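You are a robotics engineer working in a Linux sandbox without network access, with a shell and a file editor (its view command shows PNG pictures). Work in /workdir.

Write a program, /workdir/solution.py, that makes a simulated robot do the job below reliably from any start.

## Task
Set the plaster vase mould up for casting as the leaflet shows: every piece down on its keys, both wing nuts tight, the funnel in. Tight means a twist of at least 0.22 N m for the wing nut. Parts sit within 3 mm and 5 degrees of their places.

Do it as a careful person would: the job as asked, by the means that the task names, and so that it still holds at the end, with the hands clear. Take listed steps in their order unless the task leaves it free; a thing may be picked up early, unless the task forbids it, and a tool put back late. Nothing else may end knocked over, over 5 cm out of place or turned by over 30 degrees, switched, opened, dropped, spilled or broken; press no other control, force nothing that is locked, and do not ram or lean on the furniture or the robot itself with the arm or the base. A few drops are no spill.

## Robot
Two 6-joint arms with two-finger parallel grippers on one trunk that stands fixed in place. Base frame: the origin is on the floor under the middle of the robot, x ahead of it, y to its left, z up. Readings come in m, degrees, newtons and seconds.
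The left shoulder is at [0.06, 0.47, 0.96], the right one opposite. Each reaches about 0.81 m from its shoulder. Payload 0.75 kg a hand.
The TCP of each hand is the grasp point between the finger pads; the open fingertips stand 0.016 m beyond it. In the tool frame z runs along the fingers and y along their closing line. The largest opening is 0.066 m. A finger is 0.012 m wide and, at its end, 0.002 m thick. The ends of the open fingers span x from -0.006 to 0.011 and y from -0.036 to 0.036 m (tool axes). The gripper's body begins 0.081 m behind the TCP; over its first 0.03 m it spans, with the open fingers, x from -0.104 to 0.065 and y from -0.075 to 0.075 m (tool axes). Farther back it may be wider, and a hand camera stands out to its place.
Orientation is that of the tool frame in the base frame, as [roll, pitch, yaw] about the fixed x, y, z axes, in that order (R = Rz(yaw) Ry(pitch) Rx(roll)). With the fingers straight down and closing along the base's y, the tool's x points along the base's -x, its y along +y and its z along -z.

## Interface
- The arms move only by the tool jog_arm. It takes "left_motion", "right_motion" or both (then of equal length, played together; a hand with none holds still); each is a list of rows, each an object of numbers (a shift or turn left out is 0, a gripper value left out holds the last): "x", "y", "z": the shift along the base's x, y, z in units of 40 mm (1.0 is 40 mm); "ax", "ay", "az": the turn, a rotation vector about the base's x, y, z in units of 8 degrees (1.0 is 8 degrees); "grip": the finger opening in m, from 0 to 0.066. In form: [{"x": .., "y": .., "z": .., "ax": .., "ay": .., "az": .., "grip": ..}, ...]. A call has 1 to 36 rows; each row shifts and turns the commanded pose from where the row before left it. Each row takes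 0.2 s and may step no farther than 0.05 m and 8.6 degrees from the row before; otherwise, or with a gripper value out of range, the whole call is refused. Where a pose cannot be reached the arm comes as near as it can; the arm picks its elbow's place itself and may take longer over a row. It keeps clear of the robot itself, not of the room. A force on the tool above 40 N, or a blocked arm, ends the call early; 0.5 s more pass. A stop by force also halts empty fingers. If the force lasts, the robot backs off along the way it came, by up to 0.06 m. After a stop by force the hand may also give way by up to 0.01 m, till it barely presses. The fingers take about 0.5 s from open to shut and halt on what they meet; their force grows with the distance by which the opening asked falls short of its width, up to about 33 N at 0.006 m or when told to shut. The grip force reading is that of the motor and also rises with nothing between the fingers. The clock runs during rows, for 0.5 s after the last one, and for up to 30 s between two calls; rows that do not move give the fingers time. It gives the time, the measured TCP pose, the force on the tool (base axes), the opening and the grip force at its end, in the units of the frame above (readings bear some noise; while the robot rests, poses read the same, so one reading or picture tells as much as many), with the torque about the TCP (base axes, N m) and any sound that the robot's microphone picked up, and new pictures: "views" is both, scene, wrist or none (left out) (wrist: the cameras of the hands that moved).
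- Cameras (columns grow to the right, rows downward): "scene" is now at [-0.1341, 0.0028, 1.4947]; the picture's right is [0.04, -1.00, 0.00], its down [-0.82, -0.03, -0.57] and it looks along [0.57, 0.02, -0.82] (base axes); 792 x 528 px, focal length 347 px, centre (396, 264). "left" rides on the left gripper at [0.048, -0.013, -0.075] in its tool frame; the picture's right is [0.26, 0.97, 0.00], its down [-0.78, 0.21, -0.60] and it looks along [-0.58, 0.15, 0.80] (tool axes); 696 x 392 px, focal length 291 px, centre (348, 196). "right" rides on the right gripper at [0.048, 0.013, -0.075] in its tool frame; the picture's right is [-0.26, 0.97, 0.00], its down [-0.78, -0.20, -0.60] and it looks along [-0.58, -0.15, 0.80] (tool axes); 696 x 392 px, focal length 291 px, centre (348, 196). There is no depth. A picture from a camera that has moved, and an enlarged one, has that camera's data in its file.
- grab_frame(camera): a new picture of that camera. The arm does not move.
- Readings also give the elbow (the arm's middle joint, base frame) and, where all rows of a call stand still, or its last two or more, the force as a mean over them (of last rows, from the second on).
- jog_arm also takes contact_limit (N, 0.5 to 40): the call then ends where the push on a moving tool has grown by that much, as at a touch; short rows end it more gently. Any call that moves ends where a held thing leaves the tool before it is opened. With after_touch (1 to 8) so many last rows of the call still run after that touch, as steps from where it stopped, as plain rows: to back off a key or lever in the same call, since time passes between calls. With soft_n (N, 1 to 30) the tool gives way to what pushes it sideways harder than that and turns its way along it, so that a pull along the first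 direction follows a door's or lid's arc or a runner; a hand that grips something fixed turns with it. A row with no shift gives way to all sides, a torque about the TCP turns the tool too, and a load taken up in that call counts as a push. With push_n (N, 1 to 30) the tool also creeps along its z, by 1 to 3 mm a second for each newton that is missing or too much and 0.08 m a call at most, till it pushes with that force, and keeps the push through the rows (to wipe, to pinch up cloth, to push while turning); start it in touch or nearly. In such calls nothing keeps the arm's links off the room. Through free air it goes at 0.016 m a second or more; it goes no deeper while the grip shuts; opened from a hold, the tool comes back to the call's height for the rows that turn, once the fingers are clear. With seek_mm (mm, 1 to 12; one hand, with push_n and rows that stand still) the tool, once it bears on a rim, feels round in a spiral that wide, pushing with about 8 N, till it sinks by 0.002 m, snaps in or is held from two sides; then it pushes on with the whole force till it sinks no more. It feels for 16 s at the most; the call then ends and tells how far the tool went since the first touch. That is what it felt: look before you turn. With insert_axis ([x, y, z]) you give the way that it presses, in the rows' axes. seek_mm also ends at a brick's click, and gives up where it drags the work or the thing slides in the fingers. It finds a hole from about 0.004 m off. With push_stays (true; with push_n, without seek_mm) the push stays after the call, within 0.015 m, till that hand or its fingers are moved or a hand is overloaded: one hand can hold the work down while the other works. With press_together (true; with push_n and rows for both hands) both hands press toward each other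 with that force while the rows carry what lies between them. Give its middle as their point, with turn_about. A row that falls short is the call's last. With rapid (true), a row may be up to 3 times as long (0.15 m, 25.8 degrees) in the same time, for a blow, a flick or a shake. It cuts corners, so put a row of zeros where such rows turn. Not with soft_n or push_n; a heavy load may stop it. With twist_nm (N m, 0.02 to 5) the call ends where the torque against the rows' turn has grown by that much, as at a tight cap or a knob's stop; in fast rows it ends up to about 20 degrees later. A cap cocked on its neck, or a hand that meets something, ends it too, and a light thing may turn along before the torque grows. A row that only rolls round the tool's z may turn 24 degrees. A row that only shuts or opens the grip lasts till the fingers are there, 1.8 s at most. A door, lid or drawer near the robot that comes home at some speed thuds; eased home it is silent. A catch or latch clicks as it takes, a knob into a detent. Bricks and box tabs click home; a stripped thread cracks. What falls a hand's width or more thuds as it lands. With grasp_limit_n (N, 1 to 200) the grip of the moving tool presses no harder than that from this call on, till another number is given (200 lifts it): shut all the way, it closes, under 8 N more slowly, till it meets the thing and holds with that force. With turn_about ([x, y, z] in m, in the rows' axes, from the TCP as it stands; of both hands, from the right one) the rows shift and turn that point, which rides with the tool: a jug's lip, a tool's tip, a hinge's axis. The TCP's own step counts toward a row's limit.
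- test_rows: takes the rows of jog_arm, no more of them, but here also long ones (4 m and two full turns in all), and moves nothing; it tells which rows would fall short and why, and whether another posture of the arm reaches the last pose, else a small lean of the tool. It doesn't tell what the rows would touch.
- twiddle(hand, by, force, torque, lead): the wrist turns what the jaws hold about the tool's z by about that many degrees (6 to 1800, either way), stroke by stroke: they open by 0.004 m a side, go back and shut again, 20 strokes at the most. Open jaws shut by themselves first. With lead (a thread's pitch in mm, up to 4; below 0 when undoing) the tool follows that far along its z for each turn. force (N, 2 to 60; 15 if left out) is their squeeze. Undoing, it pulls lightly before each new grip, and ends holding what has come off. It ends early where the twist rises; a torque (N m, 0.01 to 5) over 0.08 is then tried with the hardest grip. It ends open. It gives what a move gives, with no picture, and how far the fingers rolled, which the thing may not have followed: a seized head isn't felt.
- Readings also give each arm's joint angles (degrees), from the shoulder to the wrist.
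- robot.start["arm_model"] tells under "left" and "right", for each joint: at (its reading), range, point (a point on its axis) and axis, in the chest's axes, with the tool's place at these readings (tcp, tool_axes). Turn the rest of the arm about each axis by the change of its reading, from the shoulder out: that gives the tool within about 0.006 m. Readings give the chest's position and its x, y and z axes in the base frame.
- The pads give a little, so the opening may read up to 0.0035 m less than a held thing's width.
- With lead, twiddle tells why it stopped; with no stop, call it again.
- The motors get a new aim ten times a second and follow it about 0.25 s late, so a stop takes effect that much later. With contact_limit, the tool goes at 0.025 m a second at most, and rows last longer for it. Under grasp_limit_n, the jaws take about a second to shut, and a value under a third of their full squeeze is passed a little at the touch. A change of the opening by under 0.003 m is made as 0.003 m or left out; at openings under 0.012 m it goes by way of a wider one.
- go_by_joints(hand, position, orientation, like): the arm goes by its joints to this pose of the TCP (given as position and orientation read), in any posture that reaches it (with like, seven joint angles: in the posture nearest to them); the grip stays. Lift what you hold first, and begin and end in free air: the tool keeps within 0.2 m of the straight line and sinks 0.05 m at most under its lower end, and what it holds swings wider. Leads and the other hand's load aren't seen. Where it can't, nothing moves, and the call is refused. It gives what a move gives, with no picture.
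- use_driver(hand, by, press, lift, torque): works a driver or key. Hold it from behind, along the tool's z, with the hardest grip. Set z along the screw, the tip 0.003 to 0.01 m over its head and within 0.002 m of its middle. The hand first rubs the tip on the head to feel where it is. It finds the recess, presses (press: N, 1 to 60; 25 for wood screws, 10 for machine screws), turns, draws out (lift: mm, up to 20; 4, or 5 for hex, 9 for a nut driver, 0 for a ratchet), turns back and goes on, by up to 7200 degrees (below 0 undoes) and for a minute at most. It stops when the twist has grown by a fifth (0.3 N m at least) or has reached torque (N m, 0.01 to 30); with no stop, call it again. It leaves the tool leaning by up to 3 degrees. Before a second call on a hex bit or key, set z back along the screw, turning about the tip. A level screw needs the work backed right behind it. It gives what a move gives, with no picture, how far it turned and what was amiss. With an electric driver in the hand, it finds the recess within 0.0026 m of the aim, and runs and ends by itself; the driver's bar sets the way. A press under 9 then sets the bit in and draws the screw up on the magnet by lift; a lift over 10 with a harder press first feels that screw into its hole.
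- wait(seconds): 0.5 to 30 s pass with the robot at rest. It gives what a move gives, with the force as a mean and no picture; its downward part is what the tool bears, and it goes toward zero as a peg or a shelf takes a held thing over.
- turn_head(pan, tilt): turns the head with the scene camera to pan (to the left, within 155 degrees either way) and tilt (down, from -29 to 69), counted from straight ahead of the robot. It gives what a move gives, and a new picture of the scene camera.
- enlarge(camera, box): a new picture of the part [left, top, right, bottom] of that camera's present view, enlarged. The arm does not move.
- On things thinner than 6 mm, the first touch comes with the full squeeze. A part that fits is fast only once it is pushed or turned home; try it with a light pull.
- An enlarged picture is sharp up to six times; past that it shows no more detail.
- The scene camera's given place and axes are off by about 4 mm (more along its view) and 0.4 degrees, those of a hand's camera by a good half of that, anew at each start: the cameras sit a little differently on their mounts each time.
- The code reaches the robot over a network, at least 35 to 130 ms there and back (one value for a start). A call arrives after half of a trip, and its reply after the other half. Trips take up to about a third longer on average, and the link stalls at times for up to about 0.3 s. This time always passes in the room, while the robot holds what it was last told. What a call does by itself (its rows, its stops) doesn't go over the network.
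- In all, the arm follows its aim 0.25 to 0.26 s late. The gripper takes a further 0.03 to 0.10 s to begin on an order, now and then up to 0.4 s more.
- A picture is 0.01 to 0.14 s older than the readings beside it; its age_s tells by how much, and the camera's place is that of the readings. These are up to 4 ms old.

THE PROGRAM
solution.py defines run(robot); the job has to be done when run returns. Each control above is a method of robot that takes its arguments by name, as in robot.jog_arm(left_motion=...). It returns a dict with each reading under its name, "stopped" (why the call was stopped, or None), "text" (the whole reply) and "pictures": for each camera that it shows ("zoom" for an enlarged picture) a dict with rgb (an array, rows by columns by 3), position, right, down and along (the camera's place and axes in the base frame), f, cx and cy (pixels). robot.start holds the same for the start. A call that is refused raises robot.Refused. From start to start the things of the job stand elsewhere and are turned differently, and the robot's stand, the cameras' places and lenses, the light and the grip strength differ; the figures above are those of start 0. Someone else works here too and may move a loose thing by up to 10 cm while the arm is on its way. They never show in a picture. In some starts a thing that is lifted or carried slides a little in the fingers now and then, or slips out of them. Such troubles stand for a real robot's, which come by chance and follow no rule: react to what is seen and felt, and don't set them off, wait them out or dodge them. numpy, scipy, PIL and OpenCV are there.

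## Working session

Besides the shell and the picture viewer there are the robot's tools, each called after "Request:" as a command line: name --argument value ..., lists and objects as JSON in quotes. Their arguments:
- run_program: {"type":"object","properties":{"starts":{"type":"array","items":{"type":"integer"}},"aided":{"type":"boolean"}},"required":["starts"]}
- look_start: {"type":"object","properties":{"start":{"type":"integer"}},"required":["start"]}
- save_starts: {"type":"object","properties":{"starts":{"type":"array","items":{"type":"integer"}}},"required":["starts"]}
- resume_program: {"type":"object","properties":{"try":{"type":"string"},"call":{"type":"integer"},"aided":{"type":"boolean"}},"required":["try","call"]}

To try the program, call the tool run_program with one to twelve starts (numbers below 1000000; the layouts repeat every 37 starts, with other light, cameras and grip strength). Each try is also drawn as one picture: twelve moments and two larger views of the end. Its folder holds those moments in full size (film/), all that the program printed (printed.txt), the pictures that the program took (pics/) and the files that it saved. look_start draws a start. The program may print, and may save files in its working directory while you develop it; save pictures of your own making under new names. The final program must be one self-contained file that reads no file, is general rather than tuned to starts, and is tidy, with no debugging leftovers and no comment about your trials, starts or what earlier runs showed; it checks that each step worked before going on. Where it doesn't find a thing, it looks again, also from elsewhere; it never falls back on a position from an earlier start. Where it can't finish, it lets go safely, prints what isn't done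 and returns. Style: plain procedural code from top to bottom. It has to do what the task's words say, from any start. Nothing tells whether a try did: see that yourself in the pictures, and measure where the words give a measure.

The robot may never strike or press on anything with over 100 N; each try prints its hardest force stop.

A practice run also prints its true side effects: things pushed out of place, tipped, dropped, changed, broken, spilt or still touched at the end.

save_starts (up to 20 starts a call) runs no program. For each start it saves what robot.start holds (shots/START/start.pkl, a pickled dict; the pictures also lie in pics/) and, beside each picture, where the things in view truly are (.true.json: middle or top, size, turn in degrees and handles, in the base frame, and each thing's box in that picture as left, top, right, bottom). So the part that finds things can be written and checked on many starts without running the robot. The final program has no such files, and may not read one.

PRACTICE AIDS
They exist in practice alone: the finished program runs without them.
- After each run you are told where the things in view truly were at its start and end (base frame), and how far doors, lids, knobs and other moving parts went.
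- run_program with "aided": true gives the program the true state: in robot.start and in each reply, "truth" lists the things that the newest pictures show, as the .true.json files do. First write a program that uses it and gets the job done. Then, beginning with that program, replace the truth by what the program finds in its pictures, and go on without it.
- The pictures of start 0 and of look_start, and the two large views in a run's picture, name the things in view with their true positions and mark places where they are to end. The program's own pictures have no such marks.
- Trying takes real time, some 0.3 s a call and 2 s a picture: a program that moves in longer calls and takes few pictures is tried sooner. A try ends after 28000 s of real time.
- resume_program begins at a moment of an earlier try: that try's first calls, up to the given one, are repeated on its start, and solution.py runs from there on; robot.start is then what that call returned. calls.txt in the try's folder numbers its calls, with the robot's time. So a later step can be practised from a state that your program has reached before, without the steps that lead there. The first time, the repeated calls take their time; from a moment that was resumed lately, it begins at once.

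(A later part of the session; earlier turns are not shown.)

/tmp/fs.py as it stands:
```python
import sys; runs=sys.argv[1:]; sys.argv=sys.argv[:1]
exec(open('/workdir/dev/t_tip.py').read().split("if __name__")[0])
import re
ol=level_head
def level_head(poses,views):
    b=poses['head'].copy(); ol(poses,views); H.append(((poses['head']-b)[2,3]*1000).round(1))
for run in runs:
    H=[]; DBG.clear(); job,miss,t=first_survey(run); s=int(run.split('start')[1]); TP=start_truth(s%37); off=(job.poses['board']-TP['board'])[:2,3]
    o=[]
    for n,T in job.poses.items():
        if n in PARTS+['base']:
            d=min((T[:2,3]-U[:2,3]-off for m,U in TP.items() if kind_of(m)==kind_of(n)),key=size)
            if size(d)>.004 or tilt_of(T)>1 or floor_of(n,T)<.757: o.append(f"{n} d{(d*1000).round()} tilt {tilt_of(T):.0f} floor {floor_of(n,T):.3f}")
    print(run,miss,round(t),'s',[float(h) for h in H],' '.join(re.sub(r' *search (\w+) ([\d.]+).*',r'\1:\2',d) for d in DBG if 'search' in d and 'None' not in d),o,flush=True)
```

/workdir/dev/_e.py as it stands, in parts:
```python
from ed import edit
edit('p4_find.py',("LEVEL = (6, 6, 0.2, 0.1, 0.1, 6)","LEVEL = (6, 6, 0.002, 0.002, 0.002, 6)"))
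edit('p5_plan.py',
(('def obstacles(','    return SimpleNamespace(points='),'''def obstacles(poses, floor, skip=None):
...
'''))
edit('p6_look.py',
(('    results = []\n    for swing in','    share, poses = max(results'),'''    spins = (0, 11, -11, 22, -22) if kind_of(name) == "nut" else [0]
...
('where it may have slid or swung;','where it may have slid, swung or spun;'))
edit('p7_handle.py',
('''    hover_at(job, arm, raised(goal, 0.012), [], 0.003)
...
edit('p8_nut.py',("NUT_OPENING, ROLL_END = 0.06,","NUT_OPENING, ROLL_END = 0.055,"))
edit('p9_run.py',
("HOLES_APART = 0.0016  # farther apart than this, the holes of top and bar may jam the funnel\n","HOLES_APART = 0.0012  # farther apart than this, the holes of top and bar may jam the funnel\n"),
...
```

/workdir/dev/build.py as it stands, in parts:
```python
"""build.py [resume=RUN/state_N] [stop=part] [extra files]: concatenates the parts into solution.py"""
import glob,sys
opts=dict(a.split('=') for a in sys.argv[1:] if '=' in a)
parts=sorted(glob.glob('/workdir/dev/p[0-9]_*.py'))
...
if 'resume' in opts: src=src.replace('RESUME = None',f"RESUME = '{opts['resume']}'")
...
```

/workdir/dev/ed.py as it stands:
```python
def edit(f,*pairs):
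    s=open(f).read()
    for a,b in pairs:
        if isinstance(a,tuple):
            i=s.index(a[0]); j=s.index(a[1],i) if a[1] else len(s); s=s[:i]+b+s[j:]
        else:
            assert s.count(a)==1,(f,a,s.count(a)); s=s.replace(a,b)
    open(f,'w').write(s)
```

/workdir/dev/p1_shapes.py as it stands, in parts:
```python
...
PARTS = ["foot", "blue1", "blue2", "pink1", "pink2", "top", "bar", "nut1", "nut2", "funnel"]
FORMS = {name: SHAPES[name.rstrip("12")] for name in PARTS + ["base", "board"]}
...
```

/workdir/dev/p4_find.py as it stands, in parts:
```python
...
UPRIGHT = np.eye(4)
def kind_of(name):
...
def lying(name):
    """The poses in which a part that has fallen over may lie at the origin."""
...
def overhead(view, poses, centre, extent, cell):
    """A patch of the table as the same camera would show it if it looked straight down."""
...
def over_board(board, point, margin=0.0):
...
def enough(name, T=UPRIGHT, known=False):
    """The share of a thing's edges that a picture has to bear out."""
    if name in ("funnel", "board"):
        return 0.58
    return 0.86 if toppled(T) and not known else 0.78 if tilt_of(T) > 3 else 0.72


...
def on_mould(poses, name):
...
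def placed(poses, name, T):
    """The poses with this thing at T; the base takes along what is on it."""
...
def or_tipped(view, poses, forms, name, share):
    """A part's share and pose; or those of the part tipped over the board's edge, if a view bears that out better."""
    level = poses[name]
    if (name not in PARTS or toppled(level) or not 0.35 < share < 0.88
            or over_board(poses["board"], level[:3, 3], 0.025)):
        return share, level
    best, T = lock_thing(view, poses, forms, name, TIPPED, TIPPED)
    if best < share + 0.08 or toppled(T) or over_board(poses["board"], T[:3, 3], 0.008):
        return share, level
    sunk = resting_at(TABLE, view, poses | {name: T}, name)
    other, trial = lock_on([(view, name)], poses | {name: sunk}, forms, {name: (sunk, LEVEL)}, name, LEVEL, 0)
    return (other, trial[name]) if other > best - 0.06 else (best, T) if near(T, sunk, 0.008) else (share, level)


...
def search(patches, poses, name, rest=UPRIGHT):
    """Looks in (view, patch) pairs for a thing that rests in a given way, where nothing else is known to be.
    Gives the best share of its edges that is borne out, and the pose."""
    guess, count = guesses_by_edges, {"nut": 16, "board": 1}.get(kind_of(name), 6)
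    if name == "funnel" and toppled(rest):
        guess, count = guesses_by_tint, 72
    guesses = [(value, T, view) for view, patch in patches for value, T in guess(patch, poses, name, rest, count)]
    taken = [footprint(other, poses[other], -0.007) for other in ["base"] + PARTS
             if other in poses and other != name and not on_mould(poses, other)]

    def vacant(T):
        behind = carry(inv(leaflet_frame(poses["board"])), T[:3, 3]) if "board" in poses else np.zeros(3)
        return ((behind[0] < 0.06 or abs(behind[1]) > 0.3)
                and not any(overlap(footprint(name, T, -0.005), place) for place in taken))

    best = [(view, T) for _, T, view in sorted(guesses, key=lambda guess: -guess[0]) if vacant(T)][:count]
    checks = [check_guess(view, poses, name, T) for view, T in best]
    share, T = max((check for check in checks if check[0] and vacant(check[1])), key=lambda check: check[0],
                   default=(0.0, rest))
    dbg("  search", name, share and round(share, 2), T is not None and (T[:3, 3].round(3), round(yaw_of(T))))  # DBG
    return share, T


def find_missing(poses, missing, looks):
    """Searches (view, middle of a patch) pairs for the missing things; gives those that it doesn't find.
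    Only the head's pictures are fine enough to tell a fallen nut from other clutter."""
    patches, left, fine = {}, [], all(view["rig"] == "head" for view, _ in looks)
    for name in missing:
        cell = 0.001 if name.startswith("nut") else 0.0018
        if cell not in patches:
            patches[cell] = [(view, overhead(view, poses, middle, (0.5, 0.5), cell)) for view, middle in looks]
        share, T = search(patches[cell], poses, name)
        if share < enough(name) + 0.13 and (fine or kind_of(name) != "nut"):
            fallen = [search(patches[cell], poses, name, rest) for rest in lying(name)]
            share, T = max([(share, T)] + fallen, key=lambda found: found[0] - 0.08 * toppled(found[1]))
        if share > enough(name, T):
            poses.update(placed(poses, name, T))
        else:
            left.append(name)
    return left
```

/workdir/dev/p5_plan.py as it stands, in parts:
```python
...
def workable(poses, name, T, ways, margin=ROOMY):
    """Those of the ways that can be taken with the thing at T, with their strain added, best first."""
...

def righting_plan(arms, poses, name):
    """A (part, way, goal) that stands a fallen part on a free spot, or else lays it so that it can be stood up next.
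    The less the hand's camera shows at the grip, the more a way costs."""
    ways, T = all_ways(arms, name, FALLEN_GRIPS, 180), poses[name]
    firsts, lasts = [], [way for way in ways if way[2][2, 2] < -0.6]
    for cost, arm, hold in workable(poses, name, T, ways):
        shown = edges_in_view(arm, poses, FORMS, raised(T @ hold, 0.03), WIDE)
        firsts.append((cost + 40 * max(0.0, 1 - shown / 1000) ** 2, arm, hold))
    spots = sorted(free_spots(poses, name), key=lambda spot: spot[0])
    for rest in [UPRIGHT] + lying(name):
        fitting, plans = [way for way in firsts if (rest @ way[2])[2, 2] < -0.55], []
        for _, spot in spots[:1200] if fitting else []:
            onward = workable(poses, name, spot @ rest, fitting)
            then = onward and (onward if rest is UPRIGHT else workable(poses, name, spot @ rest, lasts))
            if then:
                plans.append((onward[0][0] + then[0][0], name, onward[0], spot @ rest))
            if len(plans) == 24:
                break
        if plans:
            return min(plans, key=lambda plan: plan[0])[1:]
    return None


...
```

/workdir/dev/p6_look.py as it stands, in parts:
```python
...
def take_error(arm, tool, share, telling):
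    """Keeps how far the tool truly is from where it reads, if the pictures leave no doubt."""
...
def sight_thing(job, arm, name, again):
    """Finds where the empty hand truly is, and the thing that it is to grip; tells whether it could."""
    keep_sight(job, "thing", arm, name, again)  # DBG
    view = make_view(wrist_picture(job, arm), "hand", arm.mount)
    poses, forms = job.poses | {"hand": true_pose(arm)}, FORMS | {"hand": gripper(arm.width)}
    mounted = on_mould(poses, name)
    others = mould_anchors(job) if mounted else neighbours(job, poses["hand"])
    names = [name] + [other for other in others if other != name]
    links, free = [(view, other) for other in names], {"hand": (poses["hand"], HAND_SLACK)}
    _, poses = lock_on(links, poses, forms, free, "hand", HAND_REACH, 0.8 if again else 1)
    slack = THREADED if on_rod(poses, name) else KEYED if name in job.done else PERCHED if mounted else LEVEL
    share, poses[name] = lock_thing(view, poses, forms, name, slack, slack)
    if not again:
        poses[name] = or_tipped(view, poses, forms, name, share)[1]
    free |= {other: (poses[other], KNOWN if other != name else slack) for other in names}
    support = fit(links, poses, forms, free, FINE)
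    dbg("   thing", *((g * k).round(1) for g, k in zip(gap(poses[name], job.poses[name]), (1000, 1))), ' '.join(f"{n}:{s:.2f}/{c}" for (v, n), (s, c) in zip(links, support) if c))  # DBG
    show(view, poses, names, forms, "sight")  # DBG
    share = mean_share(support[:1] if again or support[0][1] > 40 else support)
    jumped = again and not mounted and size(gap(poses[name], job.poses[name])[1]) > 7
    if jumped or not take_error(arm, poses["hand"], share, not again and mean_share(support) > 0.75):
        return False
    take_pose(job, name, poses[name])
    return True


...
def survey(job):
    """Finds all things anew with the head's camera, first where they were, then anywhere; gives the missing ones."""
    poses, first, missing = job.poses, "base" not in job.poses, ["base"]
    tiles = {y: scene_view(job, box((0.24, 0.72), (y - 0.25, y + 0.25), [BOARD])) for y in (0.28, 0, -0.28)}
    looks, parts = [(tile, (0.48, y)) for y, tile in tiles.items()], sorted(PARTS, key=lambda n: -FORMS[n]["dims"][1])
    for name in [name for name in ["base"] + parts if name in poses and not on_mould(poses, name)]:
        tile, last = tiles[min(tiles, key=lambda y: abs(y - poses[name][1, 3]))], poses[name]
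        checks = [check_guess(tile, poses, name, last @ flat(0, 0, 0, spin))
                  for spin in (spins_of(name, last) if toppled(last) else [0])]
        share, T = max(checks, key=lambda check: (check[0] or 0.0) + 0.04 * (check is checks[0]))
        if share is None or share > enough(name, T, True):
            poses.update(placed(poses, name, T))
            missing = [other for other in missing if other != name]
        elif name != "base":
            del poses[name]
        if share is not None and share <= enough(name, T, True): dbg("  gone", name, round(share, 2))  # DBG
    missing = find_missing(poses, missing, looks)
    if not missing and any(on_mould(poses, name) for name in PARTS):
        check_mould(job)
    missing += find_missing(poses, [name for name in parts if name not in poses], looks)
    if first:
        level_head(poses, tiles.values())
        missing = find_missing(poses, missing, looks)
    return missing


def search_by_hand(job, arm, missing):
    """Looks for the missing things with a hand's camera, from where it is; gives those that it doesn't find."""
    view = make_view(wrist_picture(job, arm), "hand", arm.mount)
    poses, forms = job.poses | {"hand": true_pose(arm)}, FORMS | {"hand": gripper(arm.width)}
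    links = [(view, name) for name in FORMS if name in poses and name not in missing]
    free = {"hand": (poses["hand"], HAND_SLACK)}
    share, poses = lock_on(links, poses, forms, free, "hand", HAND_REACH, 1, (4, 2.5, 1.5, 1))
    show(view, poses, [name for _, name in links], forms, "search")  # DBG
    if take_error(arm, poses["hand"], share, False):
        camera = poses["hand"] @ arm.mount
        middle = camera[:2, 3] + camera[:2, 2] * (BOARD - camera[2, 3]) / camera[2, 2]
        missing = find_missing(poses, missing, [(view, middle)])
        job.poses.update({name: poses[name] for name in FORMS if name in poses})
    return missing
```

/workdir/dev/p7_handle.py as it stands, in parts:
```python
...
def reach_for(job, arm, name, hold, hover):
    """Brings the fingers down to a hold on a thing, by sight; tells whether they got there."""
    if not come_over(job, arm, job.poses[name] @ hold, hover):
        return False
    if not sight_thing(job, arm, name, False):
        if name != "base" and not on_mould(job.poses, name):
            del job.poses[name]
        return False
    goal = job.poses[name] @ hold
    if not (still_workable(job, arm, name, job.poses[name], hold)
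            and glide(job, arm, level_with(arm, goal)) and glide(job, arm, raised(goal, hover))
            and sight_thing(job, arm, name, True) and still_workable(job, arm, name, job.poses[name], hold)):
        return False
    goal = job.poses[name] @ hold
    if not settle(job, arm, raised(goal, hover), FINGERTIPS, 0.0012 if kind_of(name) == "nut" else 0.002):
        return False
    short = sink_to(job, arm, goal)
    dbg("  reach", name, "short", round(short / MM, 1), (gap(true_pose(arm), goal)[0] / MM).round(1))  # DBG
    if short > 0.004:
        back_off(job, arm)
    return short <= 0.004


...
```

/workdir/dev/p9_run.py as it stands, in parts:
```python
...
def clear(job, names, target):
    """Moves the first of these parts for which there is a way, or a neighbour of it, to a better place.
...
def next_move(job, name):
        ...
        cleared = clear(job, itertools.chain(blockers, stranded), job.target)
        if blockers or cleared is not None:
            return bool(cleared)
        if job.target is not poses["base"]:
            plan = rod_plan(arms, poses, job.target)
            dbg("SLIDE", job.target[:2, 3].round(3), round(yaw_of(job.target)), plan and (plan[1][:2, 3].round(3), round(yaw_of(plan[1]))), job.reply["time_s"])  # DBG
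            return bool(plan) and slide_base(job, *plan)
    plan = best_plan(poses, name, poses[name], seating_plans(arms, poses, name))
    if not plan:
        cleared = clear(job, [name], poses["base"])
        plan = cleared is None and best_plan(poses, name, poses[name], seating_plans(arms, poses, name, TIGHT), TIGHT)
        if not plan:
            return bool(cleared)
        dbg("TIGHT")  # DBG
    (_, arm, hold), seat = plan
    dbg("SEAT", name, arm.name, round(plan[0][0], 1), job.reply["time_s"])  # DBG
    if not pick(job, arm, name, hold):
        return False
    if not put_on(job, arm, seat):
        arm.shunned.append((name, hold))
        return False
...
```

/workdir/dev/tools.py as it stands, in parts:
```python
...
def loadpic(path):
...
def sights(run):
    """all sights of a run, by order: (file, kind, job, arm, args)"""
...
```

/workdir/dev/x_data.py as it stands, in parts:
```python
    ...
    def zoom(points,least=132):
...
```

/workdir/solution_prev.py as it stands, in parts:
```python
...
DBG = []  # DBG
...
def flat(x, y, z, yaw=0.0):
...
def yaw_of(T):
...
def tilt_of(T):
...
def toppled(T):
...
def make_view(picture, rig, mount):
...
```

```bash
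cd /workdir/dev; python3 - <<'E'
from ed import edit
edit('p4_find.py',
('''    """The share of a thing's edges that a picture has to bear out."""
    if name in ("funnel", "board"):
        return 0.58
    return 0.86 if toppled(T) and not known else 0.78 if tilt_of(T) > 3 else 0.72
''','''    """The share of a thing's edges that a picture has to bear out. A fallen nut mirrors the board and shows few."""
    if name in ("funnel", "board"):
        return 0.58
    if toppled(T):
        return 0.86 if not known else 0.5 if kind_of(name) == "nut" else 0.78
    return 0.78 if tilt_of(T) > 3 else 0.72
'''),
('''    level = poses[name]
    if (name not in PARTS or toppled(level) or not 0.35 < share < 0.88
            or over_board(poses["board"], level[:3, 3], 0.025)):
        return share, level
''','''    level = poses[name]
    if (name not in PARTS or toppled(level) or not 0.35 < share < 0.88
            or over_board(poses["board"], level[:3, 3], 0.025)
            or not over_board(poses["board"], level[:3, 3], -0.005 - FORMS[name]["dims"][0] / 2)):
        return share, level
'''),
('''{"nut": 16, "board": 1}''','''{"nut": 20, "board": 1}'''),
('''        return ((behind[0] < 0.06 or abs(behind[1]) > 0.3)
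''','''        return ((behind[0] < (0.012 if kind_of(name) == "nut" else 0.06) or abs(behind[1]) > 0.3)
'''),
('''def find_missing(poses, missing, looks):
    """Searches (view, middle of a patch) pairs for the missing things; gives those that it doesn't find.
    Only the head's pictures are fine enough to tell a fallen nut from other clutter."""
    patches, left, fine = {}, [], all(view["rig"] == "head" for view, _ in looks)
''','''def find_missing(poses, missing, looks, extent=0.5):
    """Searches (view, middle of a patch) pairs for the missing things; gives those that it doesn't find.
    A hand's picture is fine enough to tell a fallen nut from clutter only in a small patch."""
    patches, left, fine = {}, [], extent < 0.2 or all(view["rig"] == "head" for view, _ in looks)
'''),
('''overhead(view, poses, middle, (0.5, 0.5), cell)) for view''','''overhead(view, poses, middle, (extent, extent), cell)) for view'''))
edit('p6_look.py',
('''def search_by_hand(job, arm, missing):
    """Looks for the missing things with a hand's camera, from where it is; gives those that it doesn't find."""
''','''def search_by_hand(job, arm, missing, spot=None):
    """Looks for the missing things with a hand's camera, from where it is, in all of its view or round a spot;
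    gives those that it doesn't find."""
'''),
('''        missing = find_missing(poses, missing, [(view, middle)])
''','''        missing = find_missing(poses, missing, [(view, middle if spot is None else spot)], 0.5 if spot is None else 0.1)
'''))
edit('p7_handle.py',
('''            del job.poses[name]
        return False
    goal = job.poses[name] @ hold
    if not (still''','''            search_by_hand(job, arm, [name], job.poses.pop(name)[:2, 3])
        return False
    goal = job.poses[name] @ hold
    if not (still'''))
edit('p5_plan.py',
('''            then = onward and (onward if rest is UPRIGHT else workable(poses, name, spot @ rest, lasts))
''','''            then = onward and (onward if rest is UPRIGHT else standing_ways(poses, name, spot, rest, lasts))
'''),
('''def righting_plan(arms, poses, name):''','''def standing_ways(poses, name, spot, rest, ways):
    """Those of the ways by which a part that rests so on a spot could be stood up there, best first."""
    ways = workable(poses, name, spot @ rest, ways)
    turns = [workable(poses, name, spot @ flat(0, 0, 0, yaw), ways) for yaw in range(0, 360, 45) if ways]
    return sorted(itertools.chain(*turns), key=lambda way: way[0])


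def righting_plan(arms, poses, name):'''))
E
cat > /tmp/close.py <<'E'
import sys; A=sys.argv[1:]; sys.argv=sys.argv[:1]
exec(open('/workdir/dev/tools.py').read())
folder=A[0]
for f,kind,job,arm,args,*more in sights(folder):
    if os.path.basename(f)[1:4] in A[1:]:
        name=args[0]; last=job.poses.pop(name); DBG.clear(); t0=time.time()
        left=search_by_hand(job,arm,[name],last[:2,3]); T=job.poses.get(name)
        print(f[-14:],name,left,round(time.time()-t0,1),'s',[d[2:60] for d in DBG],T is not None and (T[:3,3].round(3),round(tilt_of(T)),round(yaw_of(T)),np.degrees(np.arcsin(T[2,0])).round()))
E
sed -i '1a import os' /tmp/close.py; sed -n 80,90p tools.py; python3 /tmp/close.py 035_start178 108 140 097 019
```

```text
        k=idx[at]; at+=1
        done={n for n in PARTS if is_seated(poses,n) and n!=arm.held and kind_of(n)!='nut'}
        yield os.path.basename(f),kind,SimpleNamespace(robot=Seq(pics[k:k+2]),poses=poses,done=done,whole=st['whole'],arms=[arm],turned={'nut1':0.,'nut2':0.}),arm,args
def mould_views(run):
    """(state, view) for each checkpoint with parts on the base"""
    import os
    d=f'/workdir/runs/{run}/'
    pics=sorted((os.path.basename(p)[:-4] for p in glob.glob(d+'pics/*.png')),key=lambda p:int(p.split('_')[0]))
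    zs={int(p.split('_')[0]):p for p in pics if p.endswith('zoom')}
    last=[zs[n] for n in zs if all(n-k in zs for k in (1,2,3)) and n+1 not in zs]
    sts=[pickle.load(open(f,'rb')) for f in sorted(glob.glob(d+'state_*.pkl'),key=lambda f:int(f[:-4].split('_')[-1]))]
s019_101.pkl nut2 [] 12.0 s [' sight 0.93 [-2.6  2.8  1.7] [-0.4  0.6 -1.8] off [-1.3  1', 'search nut2 0.48 (array([ 0.278, -0.219,  0.75 ]), 45)', 'search nut2 0.5 (array([ 0.275, -0.147,  0.759]), 2)', 'search nut2 0.6 (array([ 0.261, -0.169,  0.759]), 64)', 'search nut2 0.49 (array([ 0.265, -0.173,  0.759]), -57)', 'search nut2 0.89 (array([ 0.255, -0.192,  0.764]), -106)'] (array([ 0.255, -0.192,  0.764]), 128, -106, np.float64(0.0))
s097_546.pkl nut2 [] 2.0 s [' sight 0.85 [-4.9  5.1  2.1] [ 0.2  1.1 -1.4] off [-1.3  1', 'search nut2 0.69 (array([ 0.516, -0.325,  0.76 ]), 22)', 'search nut2 0.97 (array([ 0.521, -0.329,  0.769]), -133)', 'search nut2 0.87 (array([ 0.521, -0.328,  0.769]), -132)', 'search nut2 0.97 (array([ 0.521, -0.329,  0.769]), -135)', 'search nut2 0.74 (array([ 0.519, -0.328,  0.774]), -133)'] (array([ 0.521, -0.329,  0.769]), 90, -133, np.float64(-0.0))
s108_591.pkl nut2 [] 2.8 s [' sight 0.95 [-4.7  5.1  0.9] [ 0.7  0.8 -1.6] off [-2.5  1', 'search nut2 0.61 (array([ 0.485, -0.333,  0.76 ]), 68)', 'search nut2 0.74 (array([ 0.483, -0.313,  0.769]), 34)', 'search nut2 0.76 (array([ 0.491, -0.32 ,  0.769]), 40)', 'search nut2 0.73 (array([ 0.484, -0.311,  0.769]), 33)', 'search nut2 0.89 (array([ 0.488, -0.319,  0.774]), 50)'] (array([ 0.488, -0.319,  0.774]), 128, 50, np.float64(0.0))
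s140_683.pkl nut2 [] 2.1 s [' sight 0.95 [-9.5  5.8  7. ] [ 0.3  1.3 -2.1] off [-7.7  1', 'search nut2 0.56 (array([ 0.489, -0.321,  0.76 ]), 71)', 'search nut2 0.72 (array([ 0.483, -0.321,  0.769]), 50)', 'search nut2 0.7 (array([ 0.484, -0.32 ,  0.769]), 48)', 'search nut2 0.66 (array([ 0.497, -0.339,  0.769]), -108)', 'search nut2 0.92 (array([ 0.484, -0.317,  0.774]), 48)'] (array([ 0.484, -0.317,  0.774]), 128, 48, np.float64(0.0))
```

```bash
cd /workdir/dev; cat > /tmp/near.py <<'E'
import sys,os
exec(open('/workdir/dev/tools.py').read())
def tile_after(folder,call):
    d=f'/workdir/runs/{folder}/'
    pics=sorted((os.path.basename(p)[:-4] for p in glob.glob(d+'pics/*zoom.png')),key=lambda p:int(p.split('_')[0]))
    return d,pics
for folder,state,at in (('035_start178',589,(.485,-.317)),('035_start178',619,(.485,-.317)),('035_start178',128,(.52,-.33)),('034_start141',None,(.537,-.312))):
    d,pics=tile_after(folder,0); nums=[int(p.split('_')[0]) for p in pics]
    trip=[k for k in range(len(nums)-2) if nums[k+2]==nums[k]+2 and (k==0 or nums[k-1]!=nums[k]-1)]
    sts=sorted(glob.glob(d+'state_*.pkl'),key=lambda f:int(f[:-4].split('_')[-1]))
    i=2 if state is None else [int(f[:-4].split('_')[-1]) for f in sts].index(state)
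    st=pickle.load(open(sts[i],'rb')); P={k:v for k,v in st['poses'].items() if k!='nut2'}
    v=make_view(loadpic(d+pics[trip[i]+2]),'head',np.eye(4))
    patch=[(v,overhead(v,P,at,(.1,.1),.001))]
    print(folder,state,[(round(sh,2),T[:2,3].round(3).tolist(),round(yaw_of(T))) for rest in [UPRIGHT]+lying('nut2') for sh,T in [search(patch,P,'nut2',rest)]])
E
python3 /tmp/near.py
```

```text
Traceback (most recent call last):
  File "/tmp/near.py", line 13, in <module>
    v=make_view(loadpic(d+pics[trip[i]+2]),'head',np.eye(4))
                ~~~~~~~^^^^^^^^^^^^^^^^^^^
  File "<string>", line 8, in loadpic
FileNotFoundError: [Errno 2] No such file or directory: '/workdir/runs/035_start178/621_zoom.json'
```

```bash
cd /workdir/dev; ls ../runs/035_start178/pics | sort -n | awk -F_ '$1>590 && $1<700' | tr '\n' ' '; sed -i "s/glob.glob(d+'pics\/\*zoom.png'))/glob.glob(d+'pics\/*zoom.png'))/; s/loadpic(d+pics/loadpic(d+'pics\/'+pics/" /tmp/near.py; python3 /tmp/near.py
```

```text
593_right.json 593_right.png 596_right.json 596_right.png 604_right.json 604_right.png 605_zoom.json 605_zoom.png 608_right.json 608_right.png 609_zoom.json 609_zoom.png 612_right.json 612_right.png 613_zoom.json 613_zoom.png 619_zoom.json 619_zoom.png 620_zoom.json 620_zoom.png 621_zoom.json 621_zoom.png 622_zoom.json 622_zoom.png 624_left.json 624_left.png 626_left.json 626_left.png 628_left.json 628_left.png 631_left.json 631_left.png 635_right.json 635_right.png 640_right.json 640_right.png 644_zoom.json 644_zoom.png 645_zoom.json 645_zoom.png 646_zoom.json 646_zoom.png 647_zoom.json 647_zoom.png 650_left.json 650_left.png 652_left.json 652_left.png 654_left.json 654_left.png 656_left.json 656_left.png 660_right.json 660_right.png 662_right.json 662_right.png 665_right.json 665_right.png 667_right.json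 667_right.png 670_zoom.json 670_zoom.png 671_zoom.json 671_zoom.png 672_zoom.json 672_zoom.png 673_zoom.json 673_zoom.png 675_left.json 675_left.png 677_left.json 677_left.png 679_left.json 679_left.png 682_left.json 682_left.png 686_right.json 686_right.png 688_right.json 688_right.png 691_zoom.json 691_zoom.png 692_zoom.json 692_zoom.png 693_zoom.json 693_zoom.png 694_zoom.json 694_zoom.png 696_left.json 696_left.png 698_left.json 698_left.png 035_start178 589 [(0.71, [0.486, -0.322], 48), (0.67, [0.481, -0.312], 29), (0.72, [0.481, -0.335], 160), (0.64, [0.484, -0.315], 9), (0.87, [0.487, -0.32], 50)]
035_start178 619 [(0.68, [0.486, -0.322], 46), (0.73, [0.481, -0.338], 153), (0.69, [0.481, -0.335], 161), (0.64, [0.486, -0.313], 0), (0.89, [0.487, -0.32], 50)]
035_start178 128 [(0.59, [0.511, -0.321], 75), (0.87, [0.52, -0.331], -140), (0.71, [0.52, -0.33], -138), (0.9, [0.52, -0.33], -136), (0.75, [0.522, -0.331], -141)]
034_start141 None [(0.65, [0.537, -0.318], 148), (0.74, [0.552, -0.317], -27), (0.68, [0.539, -0.311], -1), (0.89, [0.542, -0.311], -1), (0.69, [0.543, -0.322], -122)]
```

```bash
cd /workdir/dev; python3 - <<'E'
from ed import edit
edit('p4_find.py',
('''    """The share of a thing's edges that a picture has to bear out. A fallen nut mirrors the board and shows few."""
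    if name in ("funnel", "board"):
        return 0.58
    if toppled(T):
        return 0.86 if not known else 0.5 if kind_of(name) == "nut" else 0.78
    return 0.78 if tilt_of(T) > 3 else 0.72
''','''    """The share of a thing's edges that a picture has to bear out."""
    if name in ("funnel", "board"):
        return 0.58
    return 0.86 if toppled(T) and not known else 0.78 if tilt_of(T) > 3 else 0.72
'''),
(('''def find_missing(''','''    return left
'''),'''XXX'''))
E
grep -n -A22 "^XXX" p4_find.py | head -30; cat ed.py
```

```text
189:XXX    return left
def edit(f,*pairs):
    s=open(f).read()
    for a,b in pairs:
        if isinstance(a,tuple):
            i=s.index(a[0]); j=s.index(a[1],i) if a[1] else len(s); s=s[:i]+b+s[j:]
        else:
            assert s.count(a)==1,(f,a,s.count(a)); s=s.replace(a,b)
    open(f,'w').write(s)
```

```bash
cd /workdir/dev; python3 - <<'E'
from ed import edit
edit('p4_find.py',
('XXX','''def find_missing(poses, missing, looks, close=False):
    """Searches (view, spot) pairs for the missing things, widely or close round the spots; gives those that it
    doesn't find. In a wide search only the head's pictures can tell a fallen nut from clutter."""
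    patches, left, fine = {}, [], close or all(view["rig"] == "head" for view, _ in looks)
    for name in missing:
        cell, extent = 0.001 if kind_of(name) == "nut" else 0.0018, FORMS[name]["dims"][0] + 0.06 if close else 0.5
        if cell not in patches:
            patches[cell] = [(view, overhead(view, poses, spot, (extent, extent), cell)) for view, spot in looks]
        share, T = search(patches[cell], poses, name)
        if share < enough(name) + 0.13 and (fine or kind_of(name) != "nut"):
            fallen = [search(patches[cell], poses, name, rest) for rest in lying(name)]
            share, T = max([(share, T)] + fallen, key=lambda found: found[0] - 0.08 * toppled(found[1]))
        if share > enough(name, T, close):
            poses.update(placed(poses, name, T))
        else:
            left.append(name)
'''))
edit('p6_look.py',
('''        missing = find_missing(poses, missing, [(view, middle if spot is None else spot)], 0.5 if spot is None else 0.1)
''','''        missing = find_missing(poses, missing, [(view, middle if spot is None else spot)], spot is not None)
'''),
('''        elif name != "base":
            del poses[name]
''','''        elif name != "base":
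            del poses[name]
            if toppled(last):
                find_missing(poses, [name], [(tile, last[:2, 3])], True)
'''),
('''    if jumped or not take_error(''','''    mistaken = kind_of(name) == "nut" and toppled(poses[name]) and support[0][0] < 0.78
    if jumped or mistaken or not take_error('''))
edit('p9_run.py',
('''        if not plan:
            return bool(cleared)
''','''        if not plan:
            if cleared is None and not on_mould(poses, name):
                del poses[name]
            return bool(cleared)
'''))
E
python3 /tmp/close.py 035_start178 108 140 097 019 | cut -c1-420; (python3 /tmp/fs.py 035_start104 035_start178 032_start30 032_start26 032_start24 > /tmp/a.txt 2>&1 & python3 /tmp/fs.py 035_start141 027_start12 027_start16 027_start21 027_start22 032_start27 > /tmp/b.txt 2>&1; wait); cat /tmp/a.txt /tmp/b.txt | cut -c1-420
```

```text
s019_101.pkl nut2 [] 11.9 s [' sight 0.93 [-2.6  2.8  1.7] [-0.4  0.6 -1.8] off [-1.3  1', 'search nut2 0.48 (array([ 0.278, -0.219,  0.75 ]), 45)', 'search nut2 0.5 (array([ 0.275, -0.147,  0.759]), 2)', 'search nut2 0.6 (array([ 0.261, -0.169,  0.759]), 64)', 'search nut2 0.49 (array([ 0.265, -0.173,  0.759]), -57)', 'search nut2 0.89 (array([ 0.255, -0.192,  0.764]), -106)'] (array([ 0.255, -0.192,  0.764]), 128, 
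s097_546.pkl nut2 [] 2.0 s [' sight 0.85 [-4.9  5.1  2.1] [ 0.2  1.1 -1.4] off [-1.3  1', 'search nut2 0.69 (array([ 0.516, -0.325,  0.76 ]), 22)', 'search nut2 0.97 (array([ 0.521, -0.329,  0.769]), -133)', 'search nut2 0.87 (array([ 0.521, -0.328,  0.769]), -132)', 'search nut2 0.97 (array([ 0.521, -0.329,  0.769]), -135)', 'search nut2 0.74 (array([ 0.519, -0.328,  0.774]), -133)'] (array([ 0.521, -0.329,  0.769])
s108_591.pkl nut2 [] 3.1 s [' sight 0.95 [-4.7  5.1  0.9] [ 0.7  0.8 -1.6] off [-2.5  1', 'search nut2 0.61 (array([ 0.485, -0.333,  0.76 ]), 68)', 'search nut2 0.74 (array([ 0.483, -0.313,  0.769]), 34)', 'search nut2 0.76 (array([ 0.491, -0.32 ,  0.769]), 40)', 'search nut2 0.73 (array([ 0.484, -0.311,  0.769]), 33)', 'search nut2 0.89 (array([ 0.488, -0.319,  0.774]), 50)'] (array([ 0.488, -0.319,  0.774]), 128, 5
s140_683.pkl nut2 [] 2.3 s [' sight 0.95 [-9.5  5.8  7. ] [ 0.3  1.3 -2.1] off [-7.7  1', 'search nut2 0.56 (array([ 0.489, -0.321,  0.76 ]), 71)', 'search nut2 0.72 (array([ 0.483, -0.321,  0.769]), 50)', 'search nut2 0.7 (array([ 0.484, -0.32 ,  0.769]), 48)', 'search nut2 0.66 (array([ 0.497, -0.339,  0.769]), -108)', 'search nut2 0.92 (array([ 0.484, -0.317,  0.774]), 48)'] (array([ 0.484, -0.317,  0.774]), 128, 
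035_start104 [] 22 s [0.5] board:0.84 base:0.89 foot:0.93 blue1:0.97 blue2:0.94 pink1:0.96 pink2:0.94 top:0.99 funnel:0.74 bar:0.96 nut1:0.94 nut2:0.3 nut2:0.54 nut2:0.58 nut2:0.71 nut2:0.91 ['nut2 d[ 4. -1.] tilt 128 floor 0.750']
035_start178 [] 27 s [-2.3] board:0.84 base:0.94 foot:0.93 blue1:0.99 blue2:0.97 pink1:0.99 pink2:0.97 top:0.99 funnel:0.75 bar:0.98 nut1:0.96 nut2:0.54 nut2:0.57 nut2:0.62 nut2:0.7 nut2:0.95 ['nut2 d[ 6. -3.] tilt 128 floor 0.750']
032_start30 [] 27 s [-3.9] board:0.77 base:0.78 foot:0.94 blue1:0.97 blue2:0.96 pink1:0.98 pink2:0.95 top:0.99 funnel:0.76 bar:0.97 nut1:0.93 nut2:0.51 nut2:0.61 nut2:0.57 nut2:0.67 nut2:0.94 ['nut2 d[ 8. -3.] tilt 128 floor 0.750']
032_start26 [] 17 s [-1.2] board:0.96 base:0.96 foot:0.87 blue1:0.97 blue2:0.95 pink1:0.96 pink2:0.94 top:1.0 funnel:0.84 bar:0.97 nut1:0.95 nut2:0.93 ['nut1 d[-0.  1.] tilt 0 floor 0.750']
032_start24 [] 17 s [1.7] board:0.78 base:0.9 foot:0.91 blue1:0.96 blue2:0.94 pink1:0.95 pink2:0.93 top:0.99 funnel:0.75 bar:0.95 nut1:0.97 nut2:0.94 ['bar d[2. 1.] tilt 27 floor 0.750']
035_start141 [] 24 s [-1.5] board:0.9 base:0.93 foot:0.91 blue1:0.98 blue2:0.97 pink1:0.97 pink2:0.94 top:1.0 funnel:0.77 bar:0.96 nut1:0.96 nut2:0.54 nut2:0.57 nut2:0.58 nut2:0.58 nut2:0.95 ['nut2 d[ 6. -3.] tilt 128 floor 0.750']
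027_start12 [] 15 s [2.8] board:0.84 base:0.89 foot:0.91 blue1:0.97 blue2:0.96 pink1:0.97 pink2:0.94 top:1.0 funnel:0.77 bar:0.88 nut1:0.96 nut2:0.96 ['nut1 d[-2.  0.] tilt 0 floor 0.750']
027_start16 [] 18 s [-3.2] board:0.86 base:0.95 foot:0.92 blue1:0.97 blue2:0.96 pink1:0.97 pink2:0.95 top:0.95 funnel:0.85 bar:0.99 nut1:0.96 nut2:0.92 ['top d[ 1. -1.] tilt 9 floor 0.750', 'nut2 d[ 0. -1.] tilt 0 floor 0.750']
027_start21 [] 17 s [-4.3] board:0.8 base:0.95 foot:0.92 blue1:0.99 blue2:0.98 pink1:0.99 pink2:0.95 top:1.0 funnel:0.8 bar:0.92 nut1:0.95 nut2:0.95 ['nut2 d[-1.  0.] tilt 0 floor 0.750']
027_start22 [] 24 s [-1.9] board:0.91 base:0.87 foot:0.93 blue1:0.98 blue2:0.97 pink1:0.97 pink2:0.96 top:1.0 funnel:0.81 bar:0.93 nut1:0.95 nut2:0.87 ['nut2 d[1. 2.] tilt 18 floor 0.750']
032_start27 [] 28 s [-0.4] board:0.87 base:0.93 foot:0.88 blue1:0.97 blue2:0.95 pink1:0.97 pink2:0.95 top:1.0 funnel:0.85 bar:0.98 nut1:0.95 nut2:0.94 ['funnel d[ 2. -1.] tilt 0 floor 0.750']
```

```bash
cd /workdir/dev; sed -n '157,163p;520,530p;708,720p' ../runs/035_start104/dbg.txt | cut -c1-200; (python3 /tmp/r30.py 035_start178 11.25 > /tmp/a.txt 2>&1 &  python3 /tmp/r30.py 035_start141 -11.25 > /tmp/b.txt 2>&1; wait); grep -h -B1 -A2 -- '->' /tmp/a.txt /tmp/b.txt | cut -c1-200
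```

```text
SEAT foot left 3.3 403.6
   thing [15.1 -4.3  0. ] [ 0.  0. -1.] foot:0.20/162 blue1:0.99/154 bar:0.98/330 base:0.84/495 board:0.95/444
      [o028]
   sight 0.19 [ 4.9 -5.   0.4] [ 1.4  1.1 -0.2] off [3.5 0.6 0.8] [1.1 0.3 0.5] L
SETBACK 1 foot 419.7
  search foot 0.9 (array([0.333, 0.307, 0.76 ]), 91)
CALL 168 ['foot'] missing [] 430.6
   thing [ 1.   0.1 -0.5] [-1.1  0.2 -0.5] nut1:0.84/257 base:0.92/147 foot:0.94/102 blue1:0.82/56 blue2:0.93/107 pink1:0.73/45 pink2:0.89/101 top:0.93/95 bar:0.90/94
      [o095]
   sight 0.81 [ 11.9 -11.9   0.6] [ 1.6  0.5 -2.5] off [ 2.7  0.7 -0.9] [-0.2  0.4 -0.5] 
   settle 1.0 [-0.3  0.2  1.4] [-0.1 -0.7  0.3]
  gone base 0.44
  search base 0.9 (array([0.43 , 0.027, 0.76 ]), 92)
  firm top:1.00[-1.7 -1. ] bar:0.91[-0.2  0.4]
  mould nut1 0.92 1 [0.1 0.4 0.5] [   0.6   -0.1 -117. ]
      [o096]
CALL 549 ['nut2'] missing [] 1106.8
SEAT nut2 right 0.3 1106.8
SEAT funnel right 1.0 1516.1
   thing [-1.8 -1.4  0. ] [ 0.  -0.   0.6] funnel:0.47/211 foot:0.83/47 blue1:1.00/59 pink1:0.98/62 top:1.00/31 bar:0.96/246 nut2:0.76/153 base:0.92/222 board:0.98/325
      [o129]
   sight 0.45 [ -0.7 -13.5   2.2] [ 0.1  1.4 -2.6] off [-1.3 -2.5  1.4] [-0.2  0.1 -0.4] L
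SETBACK 2 funnel 1526.6
  firm top:0.99[ 1.9 -0.8] bar:0.98[ 0.  -0.8]
  mould nut1 0.91 1 [-0.4  0.1  0.1] [ -0.1  -1.  -28.2]
  mould nut2 0.93 1 [-2.7 -0.   2.3] [ -0.6  -0.9 -41.6]
      [o130]
  search funnel 0.71 (array([ 0.413, -0.181,  0.76 ]), 4)
  search funnel 0.52 (array([ 0.464, -0.212,  0.767]), 142)
CALL 795 ['funnel'] missing [] 1535.4
SEAT funnel right 1.0 1535.4
7 s
[ 0.254 -0.192  0.764] tilt 128 yaw -107 roll -0 -> [ 0.536 -0.313  0.769] tilt 90 yaw 0 roll 0 44.9 right 
   lean 2 dir [-0.03  0.01] x [-0.95  0.3   0.03] roll 0 pinch 0.7551 
   lean 40 dir [ 0.   -0.64] x [ 0.   -0.77  0.64] roll -0 pinch 0.7687 [ 55.  22. 123.   3.  35.  70.] [ 31.  58.  59. -34.  87. -50.]
--
1 s
[ 0.536 -0.313  0.769] tilt 90 yaw 0 roll 11 -> [ 0.556 -0.323  0.76 ] tilt 0 yaw 135 roll 0 7.7 right 
   lean 40 dir [0.   0.64] x [ 0.   -0.77 -0.64] roll -0 pinch 0.7675 
   lean 50 dir [0.63 0.43] x [0.53 0.36 0.77] roll -0 pinch 0.7757 [   1.   44.   88.   49.   59. -120.] [  9.  35. 116. 132.  26.  28.]
--
6 s
[ 0.255 -0.191  0.764] tilt 128 yaw -106 roll -0 -> [ 0.537 -0.312  0.769] tilt 90 yaw 0 roll 0 44.6 right 
   lean 2 dir [-0.03  0.01] x [-0.96  0.28  0.03] roll 0 pinch 0.7551 
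   lean 40 dir [ 0.   -0.64] x [ 0.   -0.77  0.64] roll -0 pinch 0.7688 [ 55.  22. 123.   3.  35.  69.] [ 31.  59.  58. -34.  87. -50.]
--
2 s
[ 0.537 -0.312  0.769] tilt 90 yaw 0 roll -11 -> [ 0.557 -0.322  0.76 ] tilt 0 yaw 135 roll 0 7.7 right 
   lean 40 dir [-0.    0.64] x [-0.   -0.77 -0.64] roll 0 pinch 0.7676 
   lean 50 dir [0.43 0.64] x [0.36 0.53 0.77] roll -0 pinch 0.7758 [   1.   45.   87.   48.   59. -119.] [  2.  39. 106.  90.  39.  48.]
```

```bash
cd /workdir/dev; python3 - <<'E'
from ed import edit
edit('p7_handle.py',
('''            search_by_hand(job, arm, [name], job.poses.pop(name)[:2, 3])
''','''            spot = job.poses.pop(name)[:2, 3]
            if kind_of(name) == "nut":
                search_by_hand(job, arm, [name], spot)
'''))
E
(X=x_30.py python3 t_mock.py 30 > /tmp/a.txt 2>&1 & python3 t_mock.py 16 > /tmp/b.txt 2>&1; wait); cat /tmp/a.txt /tmp/b.txt | cut -c1-400; python3 build.py stop=blue1; rm -rf ../dev_bak12; cp -r ../dev ../dev_bak12
```

```text
== 30
nut2 is tight, with a twist of 0.46 N m.
nut1 is tight, with a twist of 0.46 N m.
The mould is set up.
setbacks 0 rounds 20 t 1027
88 s ['FERRY nut1 right 8.5 [ 0.336 -0.123] [0. 0. 1.]  31', 'FERRY nut2 right 44.9 [ 0.536 -0.313] [ 0.  1. -0.]  78', 'SLIDE [0.43 0.02] 90 (array([0.43, 0.02]), 90) 123', 'SEAT foot left 3.3 178', 'SEAT blue1 left 0.7 223', 'SEAT blue2 left 0.4 265', 'SEAT pink1 left 0.9 310', 'SEAT pink2 left 0.7 355', 'SEAT top right 1.0 398', 'SEAT bar left 0.3 437', 'SEAT nut1 left 3.3 479', 'SEAT nut2 righ
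== 16
nut2 is tight, with a twist of 0.46 N m.
nut1 is tight, with a twist of 0.46 N m.
The mould is set up.
setbacks 0 rounds 20 t 1030
86 s ['SLIDE [0.37 0.02] -90 (array([0.37, 0.02]), -90) 117', 'LINE UP left 2.0 [-3. -0.  0.] 862', 'LINE UP left 2.0 [-3.5 -0.   0. ] 889', 'LINE UP left 2.0 [-4. -0.  0.] 916']
2228 lines
```

Request:
run_program --starts '[178,215,252]' --aided true

```text
start 178: the program ran to its end; ended at 460 s after 208 calls; force stops 0; side effects: none; picture: runs/036_start178/film.png
truly, at the start (base frame, m): mould clamp base middle [0.48, 0.03, 0.834], turned -90.0 degrees; white mould foot middle [0.34, 0.23, 0.772], turned -90.0 degrees; blue mould half middle [0.44, 0.21, 0.781], turned -90.0 degrees; blue mould half middle [0.54, 0.31, 0.781], turned 0.0 degrees; pink mould half middle [0.54, 0.21, 0.781], turned 90.0 degrees; pink mould half middle [0.44, 0.31, 0.781], turned 0.0 degrees; yellow mould top middle [0.422, -0.277, 0.768], turned -175.0 degrees; wooden clamp bar middle [0.302, 0.027, 0.766], turned 105.0 degrees; green slip funnel middle [0.413, -0.172, 0.786], turned -74.0 degrees; wing nut middle [0.575, -0.069, 0.77], turned 138.0 degrees; wing nut middle [0.252, -0.196, 0.757], turned -103.0 degrees; mould ware board middle [0.44, 0.03, 0.763], turned -90.0 degrees; mould leaflet middle [0.725, 0.011, 0.883], turned -93.0 degrees
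truly, at the end (base frame, m): mould clamp base middle [0.436, 0.015, 0.834], turned -91.0 degrees; white mould foot middle [0.436, 0.014, 0.786], turned -91.0 degrees; blue mould half middle [0.44, 0.21, 0.781], turned -90.0 degrees; blue mould half middle [0.54, 0.31, 0.781], turned 0.0 degrees; pink mould half middle [0.54, 0.21, 0.781], turned 90.0 degrees; pink mould half middle [0.44, 0.31, 0.781], turned 0.0 degrees; yellow mould top middle [0.422, -0.277, 0.768], turned -175.0 degrees; wooden clamp bar middle [0.302, 0.027, 0.766], turned 105.0 degrees; green slip funnel middle [0.413, -0.172, 0.786], turned -74.0 degrees; wing nut middle [0.525, -0.19, 0.77], turned -135.0 degrees; wing nut middle [0.54, -0.269, 0.77], turned -136.0 degrees
Not done: blue1, blue2, pink1, pink2, top, bar, nut1, nut2, funnel.
setbacks 0 rounds 6 t 459.3

start 215: the program ran to its end; ended at 345 s after 150 calls; force stops 0; side effects: none; picture: runs/036_start215/film.png
truly, at the start (base frame, m): mould clamp base middle [0.48, 0.03, 0.834], turned -90.0 degrees; white mould foot middle [0.34, 0.23, 0.772], turned -90.0 degrees; blue mould half middle [0.44, 0.21, 0.781], turned -90.0 degrees; blue mould half middle [0.54, 0.31, 0.781], turned 0.0 degrees; pink mould half middle [0.54, 0.21, 0.781], turned 90.0 degrees; pink mould half middle [0.44, 0.31, 0.781], turned 0.0 degrees; yellow mould top middle [0.422, -0.277, 0.768], turned -175.0 degrees; wooden clamp bar middle [0.302, 0.027, 0.766], turned 105.0 degrees; green slip funnel middle [0.413, -0.172, 0.786], turned -74.0 degrees; wing nut middle [0.575, -0.069, 0.77], turned 138.0 degrees; wing nut middle [0.252, -0.196, 0.757], turned -103.0 degrees; mould ware board middle [0.44, 0.03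, 0.763], turned -90.0 degrees
truly, at the end (base frame, m): mould clamp base middle [0.429, 0.022, 0.834], turned -90.0 degrees; white mould foot middle [0.428, 0.023, 0.786], turned -90.0 degrees; blue mould half middle [0.44, 0.21, 0.781], turned -90.0 degrees; blue mould half middle [0.54, 0.31, 0.781], turned 0.0 degrees; pink mould half middle [0.54, 0.21, 0.781], turned 90.0 degrees; pink mould half middle [0.44, 0.31, 0.781], turned 0.0 degrees; yellow mould top middle [0.422, -0.277, 0.768], turned -175.0 degrees; wooden clamp bar middle [0.302, 0.027, 0.766], turned 105.0 degrees; green slip funnel middle [0.413, -0.172, 0.786], turned -74.0 degrees; wing nut middle [0.517, -0.189, 0.77], turned -135.0 degrees; wing nut middle [0.317, -0.23, 0.769], turned -134.0 degrees
Not done: blue1, blue2, pink1, pink2, top, bar, nut1, nut2, funnel.
setbacks 0 rounds 4 t 344.3

start 252: the program ran to its end; ended at 404 s after 185 calls; force stops 0; side effects: none; picture: runs/036_start252/film.png
truly, at the start (base frame, m): mould clamp base middle [0.48, 0.03, 0.834], turned -90.0 degrees; white mould foot middle [0.34, 0.23, 0.772], turned -90.0 degrees; blue mould half middle [0.44, 0.21, 0.781], turned -90.0 degrees; blue mould half middle [0.54, 0.31, 0.781], turned 0.0 degrees; pink mould half middle [0.54, 0.21, 0.781], turned 90.0 degrees; pink mould half middle [0.44, 0.31, 0.781], turned 0.0 degrees; yellow mould top middle [0.422, -0.277, 0.768], turned -175.0 degrees; wooden clamp bar middle [0.302, 0.027, 0.766], turned 105.0 degrees; green slip funnel middle [0.413, -0.172, 0.786], turned -74.0 degrees; wing nut middle [0.575, -0.069, 0.77], turned 138.0 degrees; wing nut middle [0.252, -0.196, 0.757], turned -103.0 degrees;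 mould ware board middle [0.44, 0.03, 0.763], turned -90.0 degrees; mould leaflet middle [0.725, 0.012, 0.883], turned -93.0 degrees
truly, at the end (base frame, m): mould clamp base middle [0.436, 0.024, 0.834], turned -90.0 degrees; white mould foot middle [0.437, 0.024, 0.786], turned -91.0 degrees; blue mould half middle [0.44, 0.21, 0.781], turned -90.0 degrees; blue mould half middle [0.54, 0.31, 0.781], turned 0.0 degrees; pink mould half middle [0.54, 0.21, 0.781], turned 90.0 degrees; pink mould half middle [0.44, 0.31, 0.781], turned 0.0 degrees; yellow mould top middle [0.422, -0.277, 0.768], turned -175.0 degrees; wooden clamp bar middle [0.302, 0.027, 0.766], turned 105.0 degrees; green slip funnel middle [0.413, -0.172, 0.786], turned -74.0 degrees; wing nut middle [0.52, -0.188, 0.77], turned -135.0 degrees; wing nut middle [0.319, -0.188, 0.77], turned 180.0 degrees
A step toward seating foot has not worked; looking again.
Not done: blue1, blue2, pink1, pink2, top, bar, nut1, nut2, funnel.
setbacks 1 rounds 6 t 403.8
```

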